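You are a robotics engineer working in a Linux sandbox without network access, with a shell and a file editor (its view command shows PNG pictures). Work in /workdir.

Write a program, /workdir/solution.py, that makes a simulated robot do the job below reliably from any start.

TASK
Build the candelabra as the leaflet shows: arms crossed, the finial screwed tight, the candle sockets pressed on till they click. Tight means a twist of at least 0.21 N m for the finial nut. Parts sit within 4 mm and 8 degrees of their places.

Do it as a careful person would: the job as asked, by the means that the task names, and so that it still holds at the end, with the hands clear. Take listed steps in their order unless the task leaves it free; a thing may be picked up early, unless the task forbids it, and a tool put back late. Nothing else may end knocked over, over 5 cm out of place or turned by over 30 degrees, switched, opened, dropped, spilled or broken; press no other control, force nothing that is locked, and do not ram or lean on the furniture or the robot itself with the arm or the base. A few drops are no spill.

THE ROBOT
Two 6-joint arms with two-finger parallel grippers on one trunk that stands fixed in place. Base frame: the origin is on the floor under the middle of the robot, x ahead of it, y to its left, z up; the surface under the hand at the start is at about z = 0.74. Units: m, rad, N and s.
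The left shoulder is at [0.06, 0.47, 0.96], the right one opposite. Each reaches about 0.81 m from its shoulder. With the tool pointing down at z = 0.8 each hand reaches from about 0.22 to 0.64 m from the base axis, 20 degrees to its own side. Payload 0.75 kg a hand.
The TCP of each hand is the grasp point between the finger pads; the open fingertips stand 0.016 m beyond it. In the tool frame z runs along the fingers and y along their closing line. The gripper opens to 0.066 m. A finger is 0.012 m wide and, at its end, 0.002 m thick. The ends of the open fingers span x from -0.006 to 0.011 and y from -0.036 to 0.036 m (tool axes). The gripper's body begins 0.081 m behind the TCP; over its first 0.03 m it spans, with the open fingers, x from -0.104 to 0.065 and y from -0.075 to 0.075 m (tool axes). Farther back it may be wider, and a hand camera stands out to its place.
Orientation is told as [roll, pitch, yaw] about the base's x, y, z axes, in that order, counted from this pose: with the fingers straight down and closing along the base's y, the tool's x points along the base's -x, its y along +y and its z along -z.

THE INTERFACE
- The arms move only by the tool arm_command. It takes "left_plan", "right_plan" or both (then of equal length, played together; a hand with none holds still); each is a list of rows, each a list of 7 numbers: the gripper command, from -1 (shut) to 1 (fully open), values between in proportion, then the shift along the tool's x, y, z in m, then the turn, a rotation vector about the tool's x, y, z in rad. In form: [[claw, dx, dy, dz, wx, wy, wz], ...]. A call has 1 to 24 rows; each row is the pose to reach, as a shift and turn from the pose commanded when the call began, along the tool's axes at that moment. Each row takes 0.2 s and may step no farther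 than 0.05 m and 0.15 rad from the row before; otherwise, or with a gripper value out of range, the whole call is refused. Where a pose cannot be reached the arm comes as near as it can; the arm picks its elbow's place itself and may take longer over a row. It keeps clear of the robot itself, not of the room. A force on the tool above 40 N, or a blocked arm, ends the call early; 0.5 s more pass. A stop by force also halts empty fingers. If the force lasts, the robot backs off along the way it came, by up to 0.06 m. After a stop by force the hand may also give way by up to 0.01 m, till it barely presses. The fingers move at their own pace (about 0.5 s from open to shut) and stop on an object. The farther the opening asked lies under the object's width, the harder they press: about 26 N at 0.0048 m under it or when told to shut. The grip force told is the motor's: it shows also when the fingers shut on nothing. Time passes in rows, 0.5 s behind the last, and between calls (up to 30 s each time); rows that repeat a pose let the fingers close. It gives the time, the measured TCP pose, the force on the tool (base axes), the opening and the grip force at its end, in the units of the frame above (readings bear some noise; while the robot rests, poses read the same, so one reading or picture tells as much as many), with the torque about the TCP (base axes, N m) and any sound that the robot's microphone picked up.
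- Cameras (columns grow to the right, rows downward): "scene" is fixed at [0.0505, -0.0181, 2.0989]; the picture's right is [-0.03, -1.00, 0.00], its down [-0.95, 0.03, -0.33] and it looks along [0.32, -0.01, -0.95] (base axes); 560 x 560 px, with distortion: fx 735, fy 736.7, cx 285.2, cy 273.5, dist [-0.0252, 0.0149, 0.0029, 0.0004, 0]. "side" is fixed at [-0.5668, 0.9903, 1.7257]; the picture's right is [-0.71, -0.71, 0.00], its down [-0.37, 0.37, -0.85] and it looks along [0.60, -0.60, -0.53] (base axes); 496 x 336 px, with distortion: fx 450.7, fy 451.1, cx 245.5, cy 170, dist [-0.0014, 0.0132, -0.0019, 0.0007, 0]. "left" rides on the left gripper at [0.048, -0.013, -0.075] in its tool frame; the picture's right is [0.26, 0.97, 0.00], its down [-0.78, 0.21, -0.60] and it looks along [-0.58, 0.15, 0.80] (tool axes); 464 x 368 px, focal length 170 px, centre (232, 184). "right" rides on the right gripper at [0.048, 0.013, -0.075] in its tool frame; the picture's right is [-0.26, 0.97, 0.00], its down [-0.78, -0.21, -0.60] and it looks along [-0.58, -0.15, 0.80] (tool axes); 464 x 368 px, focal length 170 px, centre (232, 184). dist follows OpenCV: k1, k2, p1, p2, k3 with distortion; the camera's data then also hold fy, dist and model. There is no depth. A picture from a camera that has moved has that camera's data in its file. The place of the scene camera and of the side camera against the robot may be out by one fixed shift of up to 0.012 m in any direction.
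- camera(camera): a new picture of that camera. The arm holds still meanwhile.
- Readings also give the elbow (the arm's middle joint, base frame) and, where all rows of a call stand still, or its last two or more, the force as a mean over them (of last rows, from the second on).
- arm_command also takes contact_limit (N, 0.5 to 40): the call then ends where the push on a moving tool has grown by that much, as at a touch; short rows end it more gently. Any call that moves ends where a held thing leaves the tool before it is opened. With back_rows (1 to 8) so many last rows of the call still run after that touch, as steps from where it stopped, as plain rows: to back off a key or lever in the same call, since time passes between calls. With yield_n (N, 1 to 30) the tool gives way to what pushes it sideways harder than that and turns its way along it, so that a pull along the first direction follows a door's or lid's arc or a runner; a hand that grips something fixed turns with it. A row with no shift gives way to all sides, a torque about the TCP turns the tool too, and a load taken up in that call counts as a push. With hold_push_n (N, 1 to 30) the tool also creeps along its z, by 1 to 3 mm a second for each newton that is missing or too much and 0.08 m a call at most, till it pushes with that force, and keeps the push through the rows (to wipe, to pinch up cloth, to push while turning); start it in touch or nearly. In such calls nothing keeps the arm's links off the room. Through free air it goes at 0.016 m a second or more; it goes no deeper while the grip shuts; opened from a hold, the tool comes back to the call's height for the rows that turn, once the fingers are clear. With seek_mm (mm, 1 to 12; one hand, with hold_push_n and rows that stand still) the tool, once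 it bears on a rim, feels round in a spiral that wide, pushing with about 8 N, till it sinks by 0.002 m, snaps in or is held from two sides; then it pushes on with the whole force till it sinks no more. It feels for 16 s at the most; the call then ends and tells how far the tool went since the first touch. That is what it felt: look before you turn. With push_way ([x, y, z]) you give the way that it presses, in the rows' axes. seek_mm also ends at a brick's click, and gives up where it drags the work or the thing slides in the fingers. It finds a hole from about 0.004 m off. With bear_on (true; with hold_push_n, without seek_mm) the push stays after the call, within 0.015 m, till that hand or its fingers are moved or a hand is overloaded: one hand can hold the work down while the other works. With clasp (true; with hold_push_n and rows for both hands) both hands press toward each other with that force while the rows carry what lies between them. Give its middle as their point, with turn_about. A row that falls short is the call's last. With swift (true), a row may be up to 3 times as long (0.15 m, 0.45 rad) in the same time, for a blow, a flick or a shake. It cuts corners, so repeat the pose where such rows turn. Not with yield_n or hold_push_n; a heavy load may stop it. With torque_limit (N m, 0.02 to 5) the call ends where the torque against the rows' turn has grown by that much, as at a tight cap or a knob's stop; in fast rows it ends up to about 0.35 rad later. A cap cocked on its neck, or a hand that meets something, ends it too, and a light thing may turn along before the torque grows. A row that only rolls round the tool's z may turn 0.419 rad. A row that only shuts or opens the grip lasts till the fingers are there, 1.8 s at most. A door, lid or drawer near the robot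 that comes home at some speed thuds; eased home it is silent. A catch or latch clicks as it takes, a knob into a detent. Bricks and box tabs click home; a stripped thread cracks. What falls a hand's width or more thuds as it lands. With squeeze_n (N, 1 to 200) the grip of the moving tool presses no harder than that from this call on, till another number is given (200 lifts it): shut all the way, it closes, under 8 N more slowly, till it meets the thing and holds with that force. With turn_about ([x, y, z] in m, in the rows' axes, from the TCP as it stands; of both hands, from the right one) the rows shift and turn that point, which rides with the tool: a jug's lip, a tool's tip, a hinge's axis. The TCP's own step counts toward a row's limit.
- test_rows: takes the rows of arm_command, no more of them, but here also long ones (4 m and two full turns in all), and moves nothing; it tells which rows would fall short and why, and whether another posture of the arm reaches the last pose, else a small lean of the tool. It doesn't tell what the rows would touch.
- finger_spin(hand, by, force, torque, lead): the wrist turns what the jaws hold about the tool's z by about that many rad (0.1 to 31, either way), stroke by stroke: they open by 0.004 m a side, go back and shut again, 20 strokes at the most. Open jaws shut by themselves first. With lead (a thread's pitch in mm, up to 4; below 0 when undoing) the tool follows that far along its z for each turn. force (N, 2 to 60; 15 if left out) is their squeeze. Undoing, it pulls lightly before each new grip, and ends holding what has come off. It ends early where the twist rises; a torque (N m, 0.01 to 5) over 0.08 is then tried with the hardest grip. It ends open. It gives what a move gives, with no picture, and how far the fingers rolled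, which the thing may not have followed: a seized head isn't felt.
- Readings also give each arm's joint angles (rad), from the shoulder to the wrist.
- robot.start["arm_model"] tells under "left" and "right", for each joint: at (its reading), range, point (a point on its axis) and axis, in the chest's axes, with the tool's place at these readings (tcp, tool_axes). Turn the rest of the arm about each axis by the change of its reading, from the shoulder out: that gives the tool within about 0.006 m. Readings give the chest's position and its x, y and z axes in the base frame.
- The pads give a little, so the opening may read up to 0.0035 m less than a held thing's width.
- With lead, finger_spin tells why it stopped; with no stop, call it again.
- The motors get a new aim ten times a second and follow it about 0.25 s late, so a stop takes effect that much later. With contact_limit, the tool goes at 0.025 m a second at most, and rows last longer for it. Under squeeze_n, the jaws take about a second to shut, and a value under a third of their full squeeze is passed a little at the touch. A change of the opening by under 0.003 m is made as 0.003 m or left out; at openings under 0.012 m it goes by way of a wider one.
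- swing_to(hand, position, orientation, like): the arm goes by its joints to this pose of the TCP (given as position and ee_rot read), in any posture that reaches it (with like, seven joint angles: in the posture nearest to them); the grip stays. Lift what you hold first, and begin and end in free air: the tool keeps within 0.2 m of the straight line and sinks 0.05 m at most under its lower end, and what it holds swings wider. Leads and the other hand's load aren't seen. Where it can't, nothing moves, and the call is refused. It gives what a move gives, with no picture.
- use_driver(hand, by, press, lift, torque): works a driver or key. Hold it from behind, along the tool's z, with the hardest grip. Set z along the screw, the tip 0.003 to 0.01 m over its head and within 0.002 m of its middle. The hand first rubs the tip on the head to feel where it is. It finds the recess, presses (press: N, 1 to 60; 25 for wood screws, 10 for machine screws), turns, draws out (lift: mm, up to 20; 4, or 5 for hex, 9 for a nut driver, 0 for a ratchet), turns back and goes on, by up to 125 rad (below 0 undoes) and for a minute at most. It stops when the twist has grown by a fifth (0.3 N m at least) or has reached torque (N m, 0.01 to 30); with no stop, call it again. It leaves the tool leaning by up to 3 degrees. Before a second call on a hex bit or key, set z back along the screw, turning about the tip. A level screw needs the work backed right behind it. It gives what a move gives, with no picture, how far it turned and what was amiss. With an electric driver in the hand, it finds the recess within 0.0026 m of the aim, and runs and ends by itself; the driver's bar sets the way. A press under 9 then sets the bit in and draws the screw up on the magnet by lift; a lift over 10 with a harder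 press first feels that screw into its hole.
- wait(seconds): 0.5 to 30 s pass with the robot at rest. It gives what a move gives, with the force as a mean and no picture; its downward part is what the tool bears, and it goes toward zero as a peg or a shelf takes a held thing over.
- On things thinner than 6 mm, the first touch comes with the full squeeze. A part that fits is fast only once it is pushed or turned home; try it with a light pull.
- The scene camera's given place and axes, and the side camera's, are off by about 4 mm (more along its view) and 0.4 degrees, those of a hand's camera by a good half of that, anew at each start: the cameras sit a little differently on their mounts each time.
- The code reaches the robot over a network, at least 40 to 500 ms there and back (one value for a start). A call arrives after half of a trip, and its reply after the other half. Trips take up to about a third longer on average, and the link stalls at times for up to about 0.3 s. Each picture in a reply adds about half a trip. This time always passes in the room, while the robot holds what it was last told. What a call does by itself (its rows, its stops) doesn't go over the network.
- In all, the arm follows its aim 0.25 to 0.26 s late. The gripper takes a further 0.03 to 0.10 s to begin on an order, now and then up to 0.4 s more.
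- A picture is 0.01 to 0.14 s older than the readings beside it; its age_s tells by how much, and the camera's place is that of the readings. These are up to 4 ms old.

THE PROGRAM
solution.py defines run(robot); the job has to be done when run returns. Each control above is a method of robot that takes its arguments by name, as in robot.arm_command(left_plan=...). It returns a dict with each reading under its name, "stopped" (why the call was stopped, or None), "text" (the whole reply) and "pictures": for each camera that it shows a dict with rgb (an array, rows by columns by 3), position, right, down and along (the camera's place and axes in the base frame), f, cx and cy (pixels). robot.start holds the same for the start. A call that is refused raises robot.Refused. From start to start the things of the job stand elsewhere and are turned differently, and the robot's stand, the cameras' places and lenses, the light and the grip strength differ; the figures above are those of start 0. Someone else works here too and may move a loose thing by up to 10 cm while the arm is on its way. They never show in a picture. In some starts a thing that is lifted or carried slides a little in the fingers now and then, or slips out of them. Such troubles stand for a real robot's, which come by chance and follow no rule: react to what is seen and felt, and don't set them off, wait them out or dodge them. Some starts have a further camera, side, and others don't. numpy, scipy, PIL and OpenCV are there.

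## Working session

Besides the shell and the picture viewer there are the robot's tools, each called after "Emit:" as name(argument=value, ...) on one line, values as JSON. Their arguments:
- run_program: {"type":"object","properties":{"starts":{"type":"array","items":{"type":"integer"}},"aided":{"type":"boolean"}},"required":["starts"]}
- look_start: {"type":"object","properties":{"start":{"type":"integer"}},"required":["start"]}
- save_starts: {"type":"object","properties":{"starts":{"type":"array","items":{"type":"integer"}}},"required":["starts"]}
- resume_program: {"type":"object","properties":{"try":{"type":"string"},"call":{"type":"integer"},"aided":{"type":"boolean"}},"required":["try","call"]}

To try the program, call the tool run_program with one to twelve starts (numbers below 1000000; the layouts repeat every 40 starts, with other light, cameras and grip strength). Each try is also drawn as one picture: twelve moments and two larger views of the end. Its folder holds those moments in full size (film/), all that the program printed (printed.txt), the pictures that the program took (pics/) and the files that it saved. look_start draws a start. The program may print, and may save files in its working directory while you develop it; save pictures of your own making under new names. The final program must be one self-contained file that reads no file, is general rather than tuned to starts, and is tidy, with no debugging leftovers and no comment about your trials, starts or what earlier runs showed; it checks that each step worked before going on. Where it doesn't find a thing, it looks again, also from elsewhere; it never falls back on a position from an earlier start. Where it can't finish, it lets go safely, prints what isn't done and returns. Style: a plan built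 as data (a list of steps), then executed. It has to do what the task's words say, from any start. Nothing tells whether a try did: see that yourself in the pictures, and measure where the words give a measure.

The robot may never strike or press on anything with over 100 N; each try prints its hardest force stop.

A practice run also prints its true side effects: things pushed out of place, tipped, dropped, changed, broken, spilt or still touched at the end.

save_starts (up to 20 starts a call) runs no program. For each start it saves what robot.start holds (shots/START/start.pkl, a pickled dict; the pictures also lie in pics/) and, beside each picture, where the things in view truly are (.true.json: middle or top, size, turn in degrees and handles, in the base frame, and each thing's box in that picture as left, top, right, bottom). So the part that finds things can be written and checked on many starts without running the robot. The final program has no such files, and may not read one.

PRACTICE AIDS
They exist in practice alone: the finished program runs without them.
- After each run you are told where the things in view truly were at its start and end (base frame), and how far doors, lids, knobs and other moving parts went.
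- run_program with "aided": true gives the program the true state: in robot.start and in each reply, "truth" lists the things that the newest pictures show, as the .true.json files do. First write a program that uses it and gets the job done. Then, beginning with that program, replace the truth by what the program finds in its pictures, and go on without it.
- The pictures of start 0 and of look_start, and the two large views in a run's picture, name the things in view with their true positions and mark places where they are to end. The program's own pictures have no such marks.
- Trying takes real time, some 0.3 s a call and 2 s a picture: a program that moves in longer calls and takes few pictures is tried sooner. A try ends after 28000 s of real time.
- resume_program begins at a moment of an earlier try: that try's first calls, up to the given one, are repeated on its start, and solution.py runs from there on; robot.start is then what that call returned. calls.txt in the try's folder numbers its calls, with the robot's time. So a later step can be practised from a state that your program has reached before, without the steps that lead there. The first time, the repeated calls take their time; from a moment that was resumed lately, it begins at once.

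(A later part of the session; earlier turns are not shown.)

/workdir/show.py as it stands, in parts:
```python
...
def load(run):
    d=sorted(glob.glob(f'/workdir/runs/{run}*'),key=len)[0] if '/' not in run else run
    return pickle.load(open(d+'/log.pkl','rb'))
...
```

Emit:
run_program(starts=[157,159,160,167,168,169,170,171,172,173], aided=true)

```text
start 157: the program ran to its end; ended at 1453 s after 850 calls; force stops 0; side effects: none; picture: runs/071_start157/film.png
truly, at the start (base frame, m): candelabra foot middle [0.415, 0.101, 0.824], turned -90.0 degrees; faceted bead middle [0.363, 0.493, 0.754], turned 71.0 degrees; gem spacer middle [0.381, 0.429, 0.746], turned 44.0 degrees; faceted bead middle [0.274, 0.484, 0.754], turned -40.0 degrees; candelabra arm middle [0.573, 0.238, 0.763], turned -107.0 degrees; faceted bead middle [0.44, 0.223, 0.754], turned 36.0 degrees; candelabra arm middle [0.398, 0.37, 0.763], turned 0.0 degrees; drip ring middle [0.285, 0.258, 0.747], turned 7.0 degrees; taper candle middle [0.486, -0.051, 0.8], turned -95.0 degrees; drip ring middle [0.431, -0.298, 0.747], turned 135.0 degrees; taper candle middle [0.481, -0.103, 0.8], turned -95.0 degrees; drip ring middle [0.368, -0.142, 0.747], turned 1.0 degrees; taper candle middle [0.476, -0.155, 0.8], turned -95.0 degrees; drip ring middle [0.278, -0.05, 0.747], turned 152.0 degrees; taper candle middle [0.472, -0.207, 0.8], turned -95.0 degrees; finial nut middle [0.438, 0.551, 0.755], turned 149.0 degrees
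truly, at the end (base frame, m): candelabra foot middle [0.325, 0.02, 0.824], turned -95.0 degrees; faceted bead middle [0.326, 0.02, 0.871], turned 141.0 degrees; gem spacer middle [0.326, 0.02, 0.808], turned -156.0 degrees; faceted bead middle [0.326, 0.02, 0.829], turned 18.0 degrees; candelabra arm middle [0.325, 0.02, 0.908], turned 174.0 degrees; faceted bead middle [0.326, 0.02, 0.788], turned 124.0 degrees; candelabra arm middle [0.325, 0.02, 0.866], turned -96.0 degrees; drip ring middle [0.335, 0.114, 0.882], turned 127.0 degrees; taper candle middle [0.316, -0.075, 0.949], turned -115.0 degrees; drip ring middle [0.231, 0.029, 0.924], turned -55.0 degrees; taper candle middle [0.231, 0.029, 0.991], turned -76.0 degrees; drip ring middle [0.316, -0.075, 0.882], turned -119.0 degrees; taper candle middle [0.42, 0.01, 0.991], turned -176.0 degrees; drip ring middle [0.42, 0.01, 0.924], turned 143.0 degrees; taper candle middle [0.335, 0.114, 0.949], turned -165.0 degrees; finial nut middle [0.325, 0.02, 0.921], turned 33.0 degrees
[463 790s] The finial is tightened to 0.39 N m.
[850 1453s] The candelabra is built.
[847 1444s] == step 27 take the hands away real 700
end real 702

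start 159: the program ran to its end; ended at 1377 s after 935 calls; force stops 0; side effects: none; picture: runs/071_start159/film.png
truly, at the start (base frame, m): candelabra foot middle [0.538, 0.206, 0.824], turned -99.0 degrees; faceted bead middle [0.42, 0.222, 0.754], turned -102.0 degrees; gem spacer middle [0.61, 0.41, 0.746], turned -52.0 degrees; faceted bead middle [0.328, 0.23, 0.754], turned 25.0 degrees; candelabra arm middle [0.402, 0.004, 0.763], turned -80.0 degrees; faceted bead middle [0.25, 0.514, 0.754], turned 149.0 degrees; candelabra arm middle [0.37, 0.413, 0.763], turned -57.0 degrees; drip ring middle [0.277, -0.012, 0.747], turned -55.0 degrees; taper candle middle [0.497, 0.012, 0.8], turned -91.0 degrees; drip ring middle [0.312, 0.077, 0.747], turned 161.0 degrees; taper candle middle [0.496, -0.04, 0.8], turned -91.0 degrees; drip ring middle [0.277, 0.161, 0.747], turned -9.0 degrees; taper candle middle [0.495, -0.092, 0.8], turned -91.0 degrees; drip ring middle [0.381, -0.315, 0.747], turned 121.0 degrees; taper candle middle [0.495, -0.144, 0.8], turned -91.0 degrees; finial nut middle [0.325, 0.559, 0.755], turned 46.0 degrees
truly, at the end (base frame, m): candelabra foot middle [0.337, 0.024, 0.824], turned -93.0 degrees; faceted bead middle [0.336, 0.025, 0.788], turned -9.0 degrees; gem spacer middle [0.337, 0.025, 0.808], turned -102.0 degrees; faceted bead middle [0.336, 0.023, 0.829], turned 49.0 degrees; candelabra arm middle [0.336, 0.025, 0.866], turned 88.0 degrees; faceted bead middle [0.336, 0.025, 0.871], turned -51.0 degrees; candelabra arm middle [0.337, 0.024, 0.908], turned 177.0 degrees; drip ring middle [0.242, 0.03, 0.924], turned -105.0 degrees; taper candle middle [0.334, -0.071, 0.949], turned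 -41.0 degrees; drip ring middle [0.339, 0.12, 0.882], turned -9.0 degrees; taper candle middle [0.242, 0.029, 0.991], turned -91.0 degrees; drip ring middle [0.333, -0.071, 0.882], turned 71.0 degrees; taper candle middle [0.431, 0.02, 0.991], turned -141.0 degrees; drip ring middle [0.431, 0.019, 0.924], turned -109.0 degrees; taper candle middle [0.339, 0.119, 0.949], turned -141.0 degrees; finial nut middle [0.337, 0.024, 0.921], turned 47.0 degrees
[505 734s] The finial is tightened to 0.39 N m.
[935 1376s] The candelabra is built.
[932 1367s] == step 27 take the hands away real 689
end real 691

start 160: the program ran to its end; ended at 1511 s after 880 calls; force stops 0; side effects: none; picture: runs/071_start160/film.png
truly, at the start (base frame, m): candelabra foot middle [0.476, -0.028, 0.824], turned 102.0 degrees; faceted bead middle [0.638, 0.089, 0.754], turned 77.0 degrees; gem spacer middle [0.512, 0.29, 0.746], turned 156.0 degrees; faceted bead middle [0.577, 0.242, 0.754], turned 170.0 degrees; candelabra arm middle [0.465, 0.136, 0.763], turned 2.0 degrees; faceted bead middle [0.325, 0.05, 0.754], turned 138.0 degrees; candelabra arm middle [0.401, 0.219, 0.763], turned 10.0 degrees; drip ring middle [0.337, -0.157, 0.747], turned -95.0 degrees; taper candle middle [0.538, -0.201, 0.8], turned -102.0 degrees; drip ring middle [0.609, -0.083, 0.747], turned -5.0 degrees; taper candle middle [0.527, -0.252, 0.8], turned -102.0 degrees; drip ring middle [0.317, -0.032, 0.747], turned 162.0 degrees; taper candle middle [0.516, -0.303, 0.8], turned -102.0 degrees; drip ring middle [0.61, 0.0, 0.747], turned 157.0 degrees; taper candle middle [0.505, -0.353, 0.8], turned -102.0 degrees; finial nut middle [0.331, 0.359, 0.755], turned -145.0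 degrees
truly, at the end (base frame, m): candelabra foot middle [0.322, 0.021, 0.824], turned 133.0 degrees; faceted bead middle [0.321, 0.021, 0.871], turned -14.0 degrees; gem spacer middle [0.322, 0.021, 0.808], turned 174.0 degrees; faceted bead middle [0.321, 0.021, 0.829], turned 118.0 degrees; candelabra arm middle [0.322, 0.021, 0.908], turned -48.0 degrees; faceted bead middle [0.322, 0.021, 0.788], turned 49.0 degrees; candelabra arm middle [0.322, 0.021, 0.866], turned 42.0 degrees; drip ring middle [0.392, 0.084, 0.882], turned -145.0 degrees; taper candle middle [0.251, -0.043, 0.949], turned -102.0 degrees; drip ring middle [0.384, -0.05, 0.924], turned 44.0 degrees; taper candle middle [0.384, -0.05, 0.991], turned -92.0 degrees; drip ring middle [0.259, 0.092, 0.924], turned -62.0 degrees; taper candle middle [0.259, 0.092, 0.991], turned -152.0 degrees; drip ring middle [0.25, -0.042, 0.882], turned 87.0 degrees; taper candle middle [0.392, 0.084, 0.949], turned -171.0 degrees; finial nut middle [0.322, 0.021, 0.921], turned 35.0 degrees
[54 115s] Could not bring the foot within reach of both hands: the ring is not where it was.
[483 842s] The finial is tightened to 0.38 N m.
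[880 1511s] The candelabra is built.
[877 1501s] == step 27 take the hands away real 721
end real 723

start 167: the program ran to its end; ended at 2301 s after 1126 calls; force stops 0; side effects: none; picture: runs/071_start167/film.png
truly, at the start (base frame, m): candelabra foot middle [0.406, 0.068, 0.824], turned 3.0 degrees; faceted bead middle [0.593, 0.029, 0.754], turned -136.0 degrees; gem spacer middle [0.249, 0.339, 0.746], turned 109.0 degrees; faceted bead middle [0.349, 0.345, 0.754], turned -132.0 degrees; candelabra arm middle [0.392, 0.227, 0.763], turned -164.0 degrees; faceted bead middle [0.47, 0.399, 0.754], turned -152.0 degrees; candelabra arm middle [0.35, 0.469, 0.763], turned 1.0 degrees; drip ring middle [0.261, -0.093, 0.747], turned -85.0 degrees; taper candle middle [0.47, -0.181, 0.8], turned -83.0 degrees; drip ring middle [0.271, 0.102, 0.747], turned 55.0 degrees; taper candle middle [0.476, -0.233, 0.8], turned -83.0 degrees; drip ring middle [0.38, -0.131, 0.747], turned -125.0 degrees; taper candle middle [0.482, -0.284, 0.8], turned -83.0 degrees; drip ring middle [0.383, -0.229, 0.747], turned 25.0 degrees; taper candle middle [0.489, -0.336, 0.8], turned -83.0 degrees; finial nut middle [0.541, 0.433, 0.755], turned -149.0 degrees
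truly, at the end (base frame, m): candelabra foot middle [0.329, 0.024, 0.824], turned 4.0 degrees; faceted bead middle [0.329, 0.024, 0.871], turned 124.0 degrees; gem spacer middle [0.329, 0.023, 0.808], turned -120.0 degrees; faceted bead middle [0.329, 0.024, 0.829], turned -44.0 degrees; candelabra arm middle [0.329, 0.024, 0.908], turned 5.0 degrees; faceted bead middle [0.328, 0.024, 0.788], turned -50.0 degrees; candelabra arm middle [0.329, 0.024, 0.866], turned 94.0 degrees; drip ring middle [0.234, 0.016, 0.924], turned -19.0 degrees; taper candle middle [0.335, -0.071, 0.949], turned -82.0 degrees; drip ring middle [0.322, 0.118, 0.882], turned 106.0 degrees; taper candle middle [0.234, 0.016, 0.991], turned -75.0 degrees; drip ring middle [0.335, -0.071, 0.882], turned 115.0 degrees; taper candle middle [0.423, 0.032, 0.991], turned 176.0 degrees; drip ring middle [0.423, 0.032, 0.924], turned 90.0 degrees; taper candle middle [0.322, 0.118, 0.949], turned -163.0 degrees; finial nut middle [0.329, 0.024, 0.921], turned 57.0 degrees
[188 396s]   ! arm_command ['heard: thud', 'stopped in row 11 (left hand): the held thing left the tool; the commanded pose is now the measured one']
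[188 396s] Could not thread the spacer: stopped in row 11 (left hand): the held thing left the tool; the commanded pose is now the measured one.
[382 805s]   ! arm_command ['stopped in row 5 (left hand): the held thing left the tool; the commanded pose is now the measured one']
[382 805s] Could not thread the first arm: stopped in row 5 (left hand): the held thing left the tool; the commanded pose is now the measured one.
[729 1517s] The finial is tightened to 0.40 N m.
[1126 2301s] The candelabra is built.
[1123 2290s] == step 27 take the hands away real 1022
end real 1024

start 168: the program ran to its end; ended at 1485 s after 916 calls; force stops 0; side effects: none; picture: runs/071_start168/film.png
truly, at the start (base frame, m): candelabra foot middle [0.287, 0.05, 0.824], turned 69.0 degrees; faceted bead middle [0.504, 0.489, 0.754], turned -143.0 degrees; gem spacer middle [0.481, 0.399, 0.746], turned 70.0 degrees; faceted bead middle [0.203, 0.194, 0.754], turned 35.0 degrees; candelabra arm middle [0.459, 0.233, 0.763], turned 163.0 degrees; faceted bead middle [0.342, 0.396, 0.754], turned 146.0 degrees; candelabra arm middle [0.348, 0.32, 0.763], turned 0.0 degrees; drip ring middle [0.331, -0.229, 0.747], turned -117.0 degrees; taper candle middle [0.433, -0.068, 0.8], turned -84.0 degrees; drip ring middle [0.338, -0.132, 0.747], turned -169.0 degrees; taper candle middle [0.439, -0.12, 0.8], turned -84.0 degrees; drip ring middle [0.581, -0.176, 0.747], turned -88.0 degrees; taper candle middle [0.444, -0.171, 0.8], turned -84.0 degrees; drip ring middle [0.428, 0.027, 0.747], turned 115.0 degrees; taper candle middle [0.45, -0.223, 0.8], turned -84.0 degrees; finial nut middle [0.527, 0.328, 0.755], turned 108.0 degrees
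truly, at the end (base frame, m): candelabra foot middle [0.314, 0.028, 0.824], turned 58.0 degrees; faceted bead middle [0.315, 0.029, 0.788], turned -52.0 degrees; gem spacer middle [0.315, 0.028, 0.808], turned 69.0 degrees; faceted bead middle [0.315, 0.028, 0.829], turned 56.0 degrees; candelabra arm middle [0.315, 0.028, 0.866], turned 147.0 degrees; faceted bead middle [0.314, 0.029, 0.871], turned -136.0 degrees; candelabra arm middle [0.314, 0.028, 0.908], turned 57.0 degrees; drip ring middle [0.235, 0.081, 0.882], turned 93.0 degrees; taper candle middle [0.263, -0.052, 0.991], turned -154.0 degrees; drip ring middle [0.394, -0.024, 0.882], turned -119.0 degrees; taper candle middle [0.393, -0.024, 0.949], turned -94.0 degrees; drip ring middle [0.263, -0.051, 0.924], turned -58.0 degrees; taper candle middle [0.235, 0.08, 0.949], turned -74.0 degrees; drip ring middle [0.365, 0.108, 0.924], turned 35.0 degrees; taper candle middle [0.366, 0.108, 0.991], turned -174.0 degrees; finial nut middle [0.314, 0.028, 0.921], turned 91.0 degrees
[311 498s] Could not start the finial on its thread: the finial is not where it was.
[384 662s] Could not start the finial on its thread: the finial does not catch the thread.
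[551 930s] The finial is tightened to 0.45 N m.
[916 1485s] The candelabra is built.
[913 1475s] == step 27 take the hands away real 750
end real 753

start 169: the program ran to its end; ended at 1358 s after 880 calls; force stops 0; side effects: none; picture: runs/071_start169/film.png
truly, at the start (base frame, m): candelabra foot middle [0.498, 0.084, 0.824], turned 90.0 degrees; faceted bead middle [0.36, 0.442, 0.754], turned -91.0 degrees; gem spacer middle [0.349, 0.156, 0.746], turned -29.0 degrees; faceted bead middle [0.412, 0.308, 0.754], turned -90.0 degrees; candelabra arm middle [0.377, 0.22, 0.763], turned -3.0 degrees; faceted bead middle [0.57, 0.444, 0.754], turned 24.0 degrees; candelabra arm middle [0.558, 0.36, 0.763], turned -15.0 degrees; drip ring middle [0.323, -0.117, 0.747], turned 49.0 degrees; taper candle middle [0.561, -0.034, 0.8], turned -102.0 degrees; drip ring middle [0.504, -0.36, 0.747], turned 135.0 degrees; taper candle middle [0.55, -0.085, 0.8], turned -102.0 degrees; drip ring middle [0.634, 0.062, 0.747], turned -170.0 degrees; taper candle middle [0.54, -0.136, 0.8], turned -102.0 degrees; drip ring middle [0.643, -0.072, 0.747], turned -6.0 degrees; taper candle middle [0.529, -0.187, 0.8], turned -102.0 degrees; finial nut middle [0.531, 0.227, 0.755], turned -70.0 degrees
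truly, at the end (base frame, m): candelabra foot middle [0.314, 0.016, 0.824], turned 74.0 degrees; faceted bead middle [0.313, 0.016, 0.871], turned -22.0 degrees; gem spacer middle [0.314, 0.016, 0.808], turned 133.0 degrees; faceted bead middle [0.314, 0.017, 0.829], turned -101.0 degrees; candelabra arm middle [0.314, 0.016, 0.908], turned -14.0 degrees; faceted bead middle [0.314, 0.016, 0.788], turned 164.0 degrees; candelabra arm middle [0.314, 0.016, 0.866], turned -107.0 degrees; drip ring middle [0.222, 0.039, 0.924], turned -11.0 degrees; taper candle middle [0.287, -0.075, 0.949], turned -142.0 degrees; drip ring middle [0.406, -0.008, 0.924], turned 6.0 degrees; taper candle middle [0.341, 0.106, 0.949], turned 178.0 degrees; drip ring middle [0.341, 0.108, 0.882], turned 50.0 degrees; taper candle middle [0.222, 0.039, 0.991], turned -93.0 degrees; drip ring middle [0.286, -0.074, 0.882], turned 113.0 degrees; taper candle middle [0.406, -0.007, 0.991], turned -91.0 degrees; finial nut middle [0.314, 0.016, 0.921], turned 35.0 degrees
[427 694s] The finial is tightened to 0.39 N m.
[880 1358s] The candelabra is built.
[877 1348s] == step 27 take the hands away real 688
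end real 690

start 170: the program ran to its end; ended at 3408 s after 1693 calls; force stops 0; side effects: none; picture: runs/071_start170/film.png
truly, at the start (base frame, m): candelabra foot middle [0.447, 0.018, 0.824], turned -157.0 degrees; faceted bead middle [0.39, 0.268, 0.754], turned 48.0 degrees; gem spacer middle [0.224, 0.207, 0.746], turned 138.0 degrees; faceted bead middle [0.288, 0.063, 0.754], turned 179.0 degrees; candelabra arm middle [0.339, 0.153, 0.763], turned -1.0 degrees; faceted bead middle [0.223, 0.064, 0.754], turned -62.0 degrees; candelabra arm middle [0.521, 0.239, 0.763], turned -83.0 degrees; drip ring middle [0.213, -0.076, 0.747], turned 113.0 degrees; taper candle middle [0.446, -0.171, 0.8], turned -89.0 degrees; drip ring middle [0.267, -0.245, 0.747], turned -139.0 degrees; taper candle middle [0.447, -0.223, 0.8], turned -89.0 degrees; drip ring middle [0.368, -0.412, 0.747], turned -105.0 degrees; taper candle middle [0.448, -0.275, 0.8], turned -89.0 degrees; drip ring middle [0.358, -0.247, 0.747], turned -159.0 degrees; taper candle middle [0.449, -0.327, 0.8], turned -89.0 degrees; finial nut middle [0.316, 0.379, 0.755], turned 154.0 degrees
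truly, at the end (base frame, m): candelabra foot middle [0.426, -0.026, 0.824], turned -169.0 degrees; faceted bead middle [0.425, -0.027, 0.788], turned -35.0 degrees; gem spacer middle [0.426, -0.027, 0.808], turned -100.0 degrees; faceted bead middle [0.425, -0.027, 0.829], turned 119.0 degrees; candelabra arm middle [0.425, -0.026, 0.908], turned 102.0 degrees; faceted bead middle [0.426, -0.026, 0.871], turned -2.0 degrees; candelabra arm middle [0.425, -0.027, 0.866], turned 12.0 degrees; drip ring middle [0.463, -0.425, 0.747], turned 43.0 degrees; taper candle middle [0.446, -0.171, 0.8], turned -89.0 degrees; drip ring middle [0.267, -0.245, 0.747], turned -139.0 degrees; taper candle middle [0.447, -0.223, 0.8], turned -89.0 degrees; drip ring middle [0.368, -0.412, 0.747], turned -105.0 degrees; taper candle middle [0.448, -0.275, 0.8], turned -89.0 degrees; drip ring middle [0.358, -0.247, 0.747], turned -159.0 degrees; taper candle middle [0.449, -0.327, 0.8], turned -89.0 degrees; finial nut middle [0.41, 0.371, 0.754], turned 149.0 degrees
[216 376s] Could not thread the first purple bead: the candelabra is not where it was.
[560 996s]   ! arm_command ['stopped in row 5 (left hand): the held thing left the tool; the commanded pose is now the measured one']
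[560 996s] Could not start the finial on its thread: stopped in row 5 (left hand): the held thing left the tool; the commanded pose is now the measure
[851 1607s] Could not start the finial on its thread: the finial cannot be brought to its place.
[871 1651s]   ! arm_command ['stopped in row 5 (left hand): the held thing left the tool; the commanded pose is now the measured one']
[871 1651s] Could not start the finial on its thread: stopped in row 5 (left hand): the held thing left the tool; the commanded pose is now the measur
[1147 2241s] Could not start the finial on its thread: the finial cannot be brought to its place.
[1417 2812s] Could not start the finial on its thread: the finial cannot be brought to its place.
[1687 3393s] Could not start the finial on its thread: the finial cannot be brought to its place.
[1424 2827s] == step 9 start the finial on its thread real 1393
end real 1663

start 171: the program ran to its end; ended at 1576 s after 962 calls; force stops 0; side effects: none; picture: runs/071_start171/film.png
truly, at the start (base frame, m): candelabra foot middle [0.531, 0.072, 0.824], turned -96.0 degrees; faceted bead middle [0.419, 0.404, 0.754], turned 34.0 degrees; gem spacer middle [0.555, 0.479, 0.746], turned -51.0 degrees; faceted bead middle [0.412, 0.261, 0.754], turned 44.0 degrees; candelabra arm middle [0.506, 0.202, 0.763], turned 179.0 degrees; faceted bead middle [0.521, 0.41, 0.754], turned 113.0 degrees; candelabra arm middle [0.604, 0.303, 0.763], turned 157.0 degrees; drip ring middle [0.44, -0.328, 0.747], turned -98.0 degrees; taper candle middle [0.658, -0.093, 0.8], turned -97.0 degrees; drip ring middle [0.371, -0.024, 0.747], turned -143.0 degrees; taper candle middle [0.651, -0.144, 0.8], turned -97.0 degrees; drip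 ring middle [0.388, 0.064, 0.747], turned -7.0 degrees; taper candle middle [0.645, -0.196, 0.8], turned -97.0 degrees; drip ring middle [0.657, 0.111, 0.747], turned 169.0 degrees; taper candle middle [0.639, -0.248, 0.8], turned -97.0 degrees; finial nut middle [0.349, 0.445, 0.755], turned 44.0 degrees
truly, at the end (base frame, m): candelabra foot middle [0.364, 0.018, 0.824], turned -92.0 degrees; faceted bead middle [0.364, 0.018, 0.788], turned -112.0 degrees; gem spacer middle [0.365, 0.019, 0.808], turned -2.0 degrees; faceted bead middle [0.365, 0.018, 0.829], turned 74.0 degrees; candelabra arm middle [0.365, 0.018, 0.866], turned -92.0 degrees; faceted bead middle [0.364, 0.018, 0.871], turned 174.0 degrees; candelabra arm middle [0.364, 0.018, 0.908], turned 180.0 degrees; drip ring middle [0.459, 0.018, 0.924], turned 53.0 degrees; taper candle middle [0.36, -0.078, 0.949], turned -56.0 degrees; drip ring middle [0.269, 0.019, 0.924], turned -41.0 degrees; taper candle middle [0.27, 0.018, 0.991], turned -56.0 degrees; drip ring middle [0.369, 0.113, 0.882], turned 115.0 degrees; taper candle middle [0.459, 0.017, 0.991], turned -97.0 degrees; drip ring middle [0.36, -0.077, 0.882], turned -172.0 degrees; taper candle middle [0.369, 0.113, 0.949], turned -95.0 degrees; finial nut middle [0.364, 0.018, 0.921], turned -63.0 degrees
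[138 233s]   ! arm_command ['stopped in row 4 (left hand): the held thing left the tool; the commanded pose is now the measured one']
[138 233s] Could not thread the first purple bead: stopped in row 4 (left hand): the held thing left the tool; the commanded pose is now the measured 
[394 655s]   ! arm_command ['stopped in row 1 (left hand): the held thing left the tool; the commanded pose is now the measured one']
[394 655s] Could not start the finial on its thread: stopped in row 1 (left hand): the held thing left the tool; the commanded pose is now the measure
[560 928s] The finial is tightened to 0.41 N m.
[962 1576s] The candelabra is built.
[959 1567s] == step 27 take the hands away real 787
end real 789

start 172: the program ran to its end; ended at 1466 s after 859 calls; force stops 0; side effects: none; picture: runs/071_start172/film.png
truly, at the start (base frame, m): candelabra foot middle [0.447, 0.074, 0.824], turned -20.0 degrees; faceted bead middle [0.244, 0.359, 0.754], turned 167.0 degrees; gem spacer middle [0.281, 0.116, 0.746], turned -158.0 degrees; faceted bead middle [0.561, 0.341, 0.754], turned -176.0 degrees; candelabra arm middle [0.579, 0.089, 0.763], turned -94.0 degrees; faceted bead middle [0.291, 0.416, 0.754], turned 177.0 degrees; candelabra arm middle [0.34, 0.226, 0.763], turned 7.0 degrees; drip ring middle [0.358, -0.421, 0.747], turned 117.0 degrees; taper candle middle [0.528, -0.172, 0.8], turned -95.0 degrees; drip ring middle [0.302, 0.014, 0.747], turned -93.0 degrees; taper candle middle [0.523, -0.224, 0.8], turned -95.0 degrees; drip ring middle [0.595, -0.418, 0.747], turned -102.0 degrees; taper candle middle [0.519, -0.275, 0.8], turned -95.0 degrees; drip ring middle [0.381, -0.247, 0.747], turned 172.0 degrees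; taper candle middle [0.514, -0.327, 0.8], turned -95.0 degrees; finial nut middle [0.345, 0.333, 0.755], turned -43.0 degrees
truly, at the end (base frame, m): candelabra foot middle [0.324, 0.022, 0.824], turned 7.0 degrees; faceted bead middle [0.324, 0.022, 0.871], turned -84.0 degrees; gem spacer middle [0.324, 0.021, 0.808], turned 16.0 degrees; faceted bead middle [0.323, 0.022, 0.829], turned -36.0 degrees; candelabra arm middle [0.323, 0.022, 0.908], turned -84.0 degrees; faceted bead middle [0.325, 0.022, 0.788], turned -107.0 degrees; candelabra arm middle [0.323, 0.022, 0.866], turned 9.0 degrees; drip ring middle [0.332, -0.073, 0.924], turned 27.0 degrees; taper candle middle [0.332, -0.073, 0.991], turned -95.0 degrees; drip ring middle [0.315, 0.115, 0.924], turned 97.0 degrees; taper candle middle [0.229, 0.007, 0.949], turned -165.0 degrees; drip ring middle [0.23, 0.007, 0.882], turned -142.0 degrees; taper candle middle [0.417, 0.036, 0.949], turned -175.0 degrees; drip ring middle [0.417, 0.036, 0.882], turned 82.0 degrees; taper candle middle [0.315, 0.116, 0.991], turned -145.0 degrees; finial nut middle [0.324, 0.022, 0.921], turned 38.0 degrees
[92 198s]   ! arm_command ["left hand out of reach, approached as far as the arm can: row 14 (row 14: the arm would meet the robot's body; short by 0.
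[480 825s] The finial is tightened to 0.39 N m.
[859 1465s] The candelabra is built.
[856 1455s] == step 27 take the hands away real 722
end real 725

start 173: the program ran to its end; ended at 2570 s after 1161 calls; force stops 0; side effects: none; picture: runs/071_start173/film.png
truly, at the start (base frame, m): candelabra foot middle [0.487, -0.018, 0.824], turned -1.0 degrees; faceted bead middle [0.574, 0.099, 0.754], turned -19.0 degrees; gem spacer middle [0.315, 0.423, 0.746], turned -13.0 degrees; faceted bead middle [0.625, 0.347, 0.754], turned -45.0 degrees; candelabra arm middle [0.325, 0.031, 0.763], turned -105.0 degrees; faceted bead middle [0.307, 0.197, 0.754], turned 146.0 degrees; candelabra arm middle [0.494, 0.232, 0.763], turned -5.0 degrees; drip ring middle [0.309, -0.132, 0.747], turned -85.0 degrees; taper candle middle [0.621, -0.194, 0.8], turned -90.0 degrees; drip ring middle [0.349, -0.226, 0.747], turned -101.0 degrees; taper candle middle [0.621, -0.246, 0.8], turned -90.0 degrees; drip ring middle [0.421, -0.143, 0.747], turned -105.0 degrees; taper candle middle [0.621, -0.298, 0.8], turned -90.0 degrees; drip ring middle [0.335, -0.35, 0.747], turned 52.0 degrees; taper candle middle [0.621, -0.35, 0.8], turned -90.0 degrees; finial nut middle [0.514, 0.313, 0.755], turned -57.0 degrees
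truly, at the end (base frame, m): candelabra foot middle [0.314, 0.031, 0.824], turned 46.0 degrees; faceted bead middle [0.313, 0.031, 0.871], turned -70.0 degrees; gem spacer middle [0.314, 0.031, 0.808], turned 77.0 degrees; faceted bead middle [0.314, 0.031, 0.829], turned -95.0 degrees; candelabra arm middle [0.314, 0.031, 0.908], turned 134.0 degrees; faceted bead middle [0.314, 0.031, 0.788], turned 157.0 degrees; candelabra arm middle [0.314, 0.031, 0.866], turned 48.0 degrees; drip ring middle [0.248, 0.099, 0.924], turned 175.0 degrees; taper candle middle [0.62, -0.191, 0.8], turned -91.0 degrees; drip ring middle [0.378, 0.102, 0.882], turned 68.0 degrees; taper candle middle [0.38, -0.037, 0.991], turned -82.0 degrees; drip ring middle [0.38, -0.037, 0.924], turned -55.0 degrees; taper candle middle [0.248, 0.099, 0.991], turned -59.0 degrees; drip ring middle [0.25, -0.04, 0.882], turned -37.0 degrees; taper candle middle [0.378, 0.102, 0.949], turned -110.0 degrees; finial nut middle [0.314, 0.031, 0.921], turned 32.0 degrees
[594 1229s] The finial is tightened to 0.41 N m.
[944 1836s] Could not put in candle 3: no candle is to be seen.
[1149 2402s] Could not put in candle 4: the candle cannot be brought to its place.
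[1157 2448s] Could not put in candle 4: the candle cannot be brought to its place.
[1158 2448s] Could not put in candle 4: the candle cannot be brought to its place.
[1159 2448s] Could not put in candle 4: the candle cannot be brought to its place.
[1160 2448s] Could not put in candle 4: the candle cannot be brought to its place.
[1161 2448s] Could not put in candle 4: the candle cannot be brought to its place.
[1161 2448s] == step 26 put in candle 4 real 1471
end real 1522
```

```bash
cd /workdir; awk -F'[][ ]' '$2>=150 && $2<=240' runs/071_start170/printed_full.txt | cut -c1-150 | grep -v "gauge\|held"; python show.py 071_start170 calls 212 222; grep -i "moved\|someone\|push" runs/071_start170/calls.txt | head -5; ls runs/071_start170
```

```text
[173 301s]    fit 21 confirm purple bead sup 0.84 d [-0.7  0.4  0. ] [0. 0. 0.]
[173 301s]   pick ring [ 0.2118 -0.0768] right cost 0.19 lean 0.30 -> [ 0.465 -0.425  0.74 ]
[178 317s]    fit 22 confirm ring sup 0.96 d [-2.5 -0.1  0. ] [0. 0. 0.]
[200 345s]    fit 25 confirm ring sup 0.95 d [0.  0.5 0. ] [0. 0. 0.]
[200 345s] == step 3 thread the first purple bead real 200
[200 345s]   pick purple bead [0.387  0.2695] left cost 0.02 lean 0.00 -> [0.3434 0.0327 0.8394]
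[206 363s]    fit 26 confirm purple bead sup 0.83 d [-0.5 -0.9  0. ] [0. 0. 0.]
[216 376s]    fit 29 locate foot sup 0.12 d [7.5 2.2 0. ] [0. 0. 0.]
[216 376s]    fit 30 locate foot sup 0.11 d [0.2 0.1 0. ] [0. 0. 0.]
[216 376s]    fit 31 locate foot sup 0.12 d [-0.  -0.   0.1] [0. 0. 0.]
[216 376s] Could not thread the first purple bead: the candelabra is not where it was.
[230 396s]    fit 33 confirm purple bead sup 0.87 d [0.4 0.7 0. ] [0. 0. 0.]
[233 403s]    fit 34 find_foot foot sup 0.11 d [-1.2  3.1  0. ] [0. 0. 0.]
[233 403s]    fit 35 find_foot foot sup 0.61 d [-0.3 -0.5  0. ] [0. 0. 0.]
[233 403s]    fit 54 gone ring sup 0.52 d [1.2 1.2 0. ] [0. 0. 0.]
[233 403s]   scan [('foot', 424, -26, 0.54), ('rack', 447, -249, 0.9), ('arm', 518, 241, 0.89), ('fini', 291, 390, 0.81, 'lying'), ('spac', 221, 207, 
[233 403s] == step 3 thread the first purple bead real 221
[233 403s]   pick purple bead [0.3756 0.2217] left cost 0.33 lean 0.45 -> [ 0.4243 -0.0261  0.839 ]
[236 412s]    fit 56 confirm purple bead sup 0.85 d [-2.2 -0.9  0. ] [0. 0. 0.]
212 l grip [0.3858 0.269  0.7612] hd -130.0 lag [-2  5  2 -4  2  3] F [-0.8, 1.2, 4.6] M [-0.02, 0.0, 0.0] w 0.035 33.4
213 l follow [0.388  0.2678 0.812 ] hd -130.0 lag [-3 29 16 -2 -7  2] F [-0.3, 0.5, -2.6] M [-0.04, -0.08, -0.01] w 0.035 33.2
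215 l follow [0.3447 0.0125 0.9697] hd -90.4 lag [  5   0  29  -2 -13  11] F [-3.3, 6.3, -1.2] M [-0.08, -0.03, -0.03] w 0.035 33.1
218 l grip [0.3448 0.0122 0.9697] hd -90.2 lag [  5   1  27  -2 -13   8] F [-2.5, 4.8, -1.3] M [-0.05, 0.01, 0.01] w 0.035 32.9
219 l follow [0.3449 0.0115 0.9798] hd -90.1 lag [ 4 11  8 -1  5  6] F [-3.2, 6.2, -2.5] M [-0.06, -0.04, -0.02] w 0.035 33.6
221 l follow [0.3745 0.2223 0.8106] hd 30.7 lag [ 1  2  4 -2  9 -2] F [-2.4, 1.2, 0.5] M [-0.07, 0.02, 0.06] w 0.035 32.8
calls.txt
film
film.png
log.pkl
pics
printed.txt
printed_full.txt
solution.py
```

```bash
cd /workdir; awk -F'[][ ]' '$2>=845' runs/071_start173/printed_full.txt | cut -c1-170 | grep -v "gauge\|held\|locate\|sink" | head -60
```

```text
[848 1684s]   ! arm_command ['heard: snap']
[850 1687s] == step 21 put on socket 4 real 844
[850 1687s]   pick socket [ 0.5322 -0.3352] right cost 0.55 lean 0.00 -> [ 0.2494 -0.0404  0.8829]
[852 1691s]    fit 256 confirm socket sup 0.95 d [ 2.5 -0.9  0. ] [0. 0. 0.]
[865 1710s]    fit 262 fit_about pin sup 0.91 d [-0.1  0.1  0. ] [0. 0. 0.]
[874 1724s]    fit 266 fit_about pin sup 0.80 d [0.1 0.2 0. ] [0. 0. 0.]
[874 1724s]    fit 267 check socket sup 0.96 d [0.2 0.4 0.8] [0. 0. 0.]
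[874 1724s] == step 22 press socket 4 until it clicks real 861
[876 1726s]    fit 271 fit_about pin sup 0.77 d [ 0.2 -0.   0. ] [0. 0. 0.]
[876 1726s]    fit 272 check socket sup 0.95 d [0.3 0.6 0.5] [0. 0. 0.]
[884 1740s]   ! arm_command ['heard: snap']
[886 1743s] == step 23 put in candle 1 real 871
[886 1743s]   pick candle [ 0.6184 -0.3567] right cost 0.66 lean 0.60 -> [0.3805 0.0983 0.8993]
[888 1748s]    fit 273 confirm candle sup 0.96 d [-0.7  0.9  0. ] [0. 0. 0.]
[903 1768s]    fit 279 fit_about pin sup 0.88 d [0. 0. 0.] [0. 0. 0.]
[915 1790s]    fit 283 fit_about pin sup 0.81 d [-0. -0.  0.] [0. 0. 0.]
[915 1790s]    fit 284 check candle sup 0.72 d [0.3 0.2 0.3] [0. 0. 0.]
[915 1790s] == step 24 put in candle 2 real 890
[915 1790s]   pick candle [ 0.6149 -0.3049] right cost 0.42 lean 0.45 -> [0.2501 0.0985 0.9418]
[917 1796s]    fit 285 confirm candle sup 0.88 d [3.4 1.4 0. ] [0. 0. 0.]
[933 1817s]    fit 291 fit_about pin sup 0.87 d [0.2 0.3 0. ] [0. 0. 0.]
[944 1836s]    fit 295 fit_about pin sup 0.74 d [0.1 0.2 0. ] [0. 0. 0.]
[944 1836s]    fit 296 check candle sup 0.80 d [-0.4 -0.8 -0.9] [0. 0. 0.]
[944 1836s] == step 25 put in candle 3 real 906
[944 1836s] Could not put in candle 3: no candle is to be seen.
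[951 1852s]    fit 297 find_foot foot sup 0.76 d [ 1.7 -0.5  0. ] [0.  0.  0.3]
[951 1852s]    fit 298 gone rack sup 0.41 d [0.6 1.8 0. ] [ 0.  0. -0.]
[954 1866s]    fit 299 identify candle 1 views sup 0.32 [ 0.7313 -0.1329  0.7499] tilt 90 yaw -61
[960 1885s]    fit 300 identify candle 1 views sup 0.35 [0.707  0.0924 0.7499] tilt 90 yaw -57
[960 1885s]    fit 301 identify candle 1 views sup 0.27 [0.6999 0.1032 0.7499] tilt 90 yaw 18
[960 1885s]    fit 302 identify candle 1 views sup 0.33 [0.6852 0.0921 0.7845] tilt 0 yaw 0
[966 1905s]    fit 303 identify candle 1 views sup 0.31 [ 0.7116 -0.1304  0.7499] tilt 90 yaw -90
[972 1924s]    fit 304 identify candle 1 views sup 0.39 [0.7125 0.0319 0.7499] tilt 90 yaw -90
[978 1943s]    fit 305 identify candle 1 views sup 0.37 [ 0.7097 -0.1332  0.7499] tilt 90 yaw -90
[980 1946s]    fit 306 identify candle 1 views sup 0.50 [ 0.7106 -0.0838  0.7499] tilt 90 yaw 90
[982 1949s]    fit 307 identify candle 1 views sup 0.47 [ 0.7102 -0.1727  0.7499] tilt 90 yaw 90
[1029 2044s]    fit 308 identify candle 1 views sup 0.45 [ 0.7393 -0.2205  0.7845] tilt 0 yaw 0
[1031 2046s]    fit 309 identify candle 1 views sup 0.45 [ 0.7466 -0.2917  0.7499] tilt 90 yaw 179
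[1033 2049s]    fit 310 identify candle 1 views sup 0.43 [ 0.7236 -0.2265  0.7499] tilt 90 yaw -2
[1035 2051s]    fit 311 identify candle 1 views sup 0.40 [ 0.7544 -0.1458  0.7499] tilt 90 yaw -90
[1037 2054s]    fit 312 identify candle 1 views sup 0.40 [ 0.7123 -0.1388  0.7499] tilt 90 yaw -114
[1039 2057s]    fit 313 identify candle 1 views sup 0.48 [ 0.7629 -0.2192  0.7499] tilt 90 yaw 176
[1041 2060s]    fit 314 identify candle 1 views sup 0.37 [ 0.7563 -0.2919  0.7499] tilt 90 yaw 180
[1043 2062s]    fit 315 identify candle 1 views sup 0.42 [ 0.7264 -0.2612  0.7499] tilt 90 yaw 114
[1053 2091s]    fit 316 identify candle 3 views sup 0.38 [0.2805 0.004  0.7951] tilt 54 yaw 50
[1065 2139s]    fit 317 identify candle 3 views sup 0.36 [ 0.3124 -0.0022  0.77  ] tilt 64 yaw 129
[1079 2191s]    fit 318 identify candle 3 views sup 0.36 [0.3193 0.0371 0.7848] tilt 58 yaw -125
[1093 2241s]    fit 319 identify candle 3 views sup 0.49 [0.3301 0.0207 0.7885] tilt 17 yaw -175
[1107 2291s]    fit 320 identify candle 3 views sup 0.61 [0.3229 0.039  0.8036] tilt 25 yaw 143
[1119 2339s]    fit 321 identify candle 3 views sup 0.30 [0.2905 0.0691 0.7845] tilt 21 yaw -73
[1119 2339s]   scan [('foot', 316, 28, 0.55), ('rack', 617, -276, 0.22), ('cand', 617, -250, 0.0), ('cand', 343, 22, 0.0)]
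[1119 2339s] == step 25 put in candle 3 real 1138
[1119 2339s]   pick candle [ 0.6166 -0.2498] right cost 0.14 lean 0.30 -> [ 0.3817 -0.0403  0.9389]
[1125 2370s]    fit 322 confirm candle sup 0.81 d [2.  0.9 0. ] [0. 0. 0.]
[1141 2390s]    fit 328 fit_about pin sup 0.84 d [0.  0.1 0. ] [0. 0. 0.]
[1149 2402s]    fit 332 fit_about pin sup 0.71 d [0.  0.1 0. ] [0. 0. 0.]
[1149 2402s]    fit 333 check candle sup 0.81 d [-0.9 -1.  -1.4] [0. 0. 0.]
[1149 2402s] == step 26 put in candle 4 real 1161
[1149 2402s]   pull candle [0.3301 0.0207 0.7885]
[1149 2402s]   pulled False
```

```bash
cd /workdir; awk -F'[][ ]' '$2<=130' runs/071_start173/printed_full.txt | cut -c1-120 | head -34; grep "scan \[" runs/071_start173/printed_full.txt | head -1 | grep -o "('[rc]a[^)]*)" | tr '\n' ' '; echo; grep -l "candelabra is not where" runs/*/printed_full.txt | tail -12 | while read f; do echo $f $(grep "candelabra is not where" $f | cut -c1-60 | head -2); done; python - <<'E'
import pickle,numpy as np,cv2
np.set_printoptions(precision=3,suppress=True,linewidth=200)
D=pickle.load(open('/workdir/runs/071_start170/log.pkl','rb'))
for v in D['views']:
    if 100<v['n']<235:
        t=[t for t in v['truth'] if t['name']=='candelabra foot']
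        print(v['n'],v['h'],v['by'],t and t[0].get('middle'),end='; ')
D=pickle.load(open('/workdir/runs/071_start173/log.pkl','rb'))
S=[v for v in D['views'] if v['h']=='scene']
cv2.imwrite('v/m.png',np.hstack([cv2.resize(v['rgb'][60:260,300:520,::-1],None,fx=3,fy=3,interpolation=cv2.INTER_CUBIC) for v in S[1:3]]))
E
```

```text
[0 0s] == step 0 find the parts real 0
[54 122s]    fit 0 identify candle 1 views sup 0.34 [ 0.7119 -0.1112  0.7499] tilt 90 yaw 89
[60 141s]    fit 1 identify candle 1 views sup 0.34 [0.7138 0.0898 0.7499] tilt 90 yaw -31
[60 141s]    fit 2 identify candle 1 views sup 0.25 [0.6994 0.1039 0.7499] tilt 90 yaw 19
[60 141s]    fit 3 identify candle 1 views sup 0.33 [0.6851 0.0927 0.7845] tilt 0 yaw 0
[62 144s]    fit 4 identify candle 1 views sup 0.36 [0.7128 0.0416 0.7499] tilt 90 yaw 90
[68 164s]    fit 5 identify candle 1 views sup 0.35 [ 0.7116 -0.1379  0.7499] tilt 90 yaw 90
[70 166s]    fit 6 identify candle 1 views sup 0.47 [ 0.721  -0.154   0.7499] tilt 90 yaw -91
[72 169s]    fit 7 identify candle 1 views sup 0.51 [ 0.7118 -0.0847  0.7499] tilt 90 yaw 90
[74 172s]    fit 8 identify candle 1 views sup 0.42 [ 0.7035 -0.1598  0.7499] tilt 90 yaw -61
[121 264s]    fit 9 identify candle 1 views sup 0.51 [ 0.7547 -0.2272  0.7499] tilt 90 yaw 154
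[123 267s]    fit 10 identify candle 1 views sup 0.45 [ 0.7354 -0.2186  0.7845] tilt 0 yaw 0
[125 270s]    fit 11 identify candle 1 views sup 0.41 [ 0.7151 -0.1333  0.7499] tilt 90 yaw -111
[127 273s]    fit 12 identify candle 1 views sup 0.48 [ 0.7397 -0.2809  0.7845] tilt 0 yaw 0
[129 276s]    fit 13 identify candle 1 views sup 0.36 [ 0.7214 -0.2728  0.7499] tilt 90 yaw -51
('rack', 613, -279, 0.22) ('cand', 618, -357, 0.0) ('cand', 615, -305, 0.0) 
runs/061_start17/printed_full.txt [846 1427s] Could not put on drip ring 1: the candelabra is [1101 1946s] Could not put on drip ring 1: the candelabra is
runs/063_start44/printed_full.txt [178 366s] Could not thread the first purple bead: the cande
runs/067_start201/printed_full.txt [2048 5370s] Could not put on drip ring 3: the candelabra is
runs/071_start170/printed_full.txt [216 376s] Could not thread the first purple bead: the cande
101 left slide_foot None; 122 left slide_foot None; 125 left pick_up None; 136 left pick_up None; 138 left put_down None; 147 left put_down None; 149 left pick_up None; 162 left pick_up None; 165 left put_down None; 173 left put_down None; 178 right pick_up None; 190 right pick_up None; 192 right put_down None; 200 right put_down None; 206 left pick_up None; 214 left pick_up None; 216 left offer None; 222 left put_down None; 230 left put_down None; 233 scene scan None; 
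```

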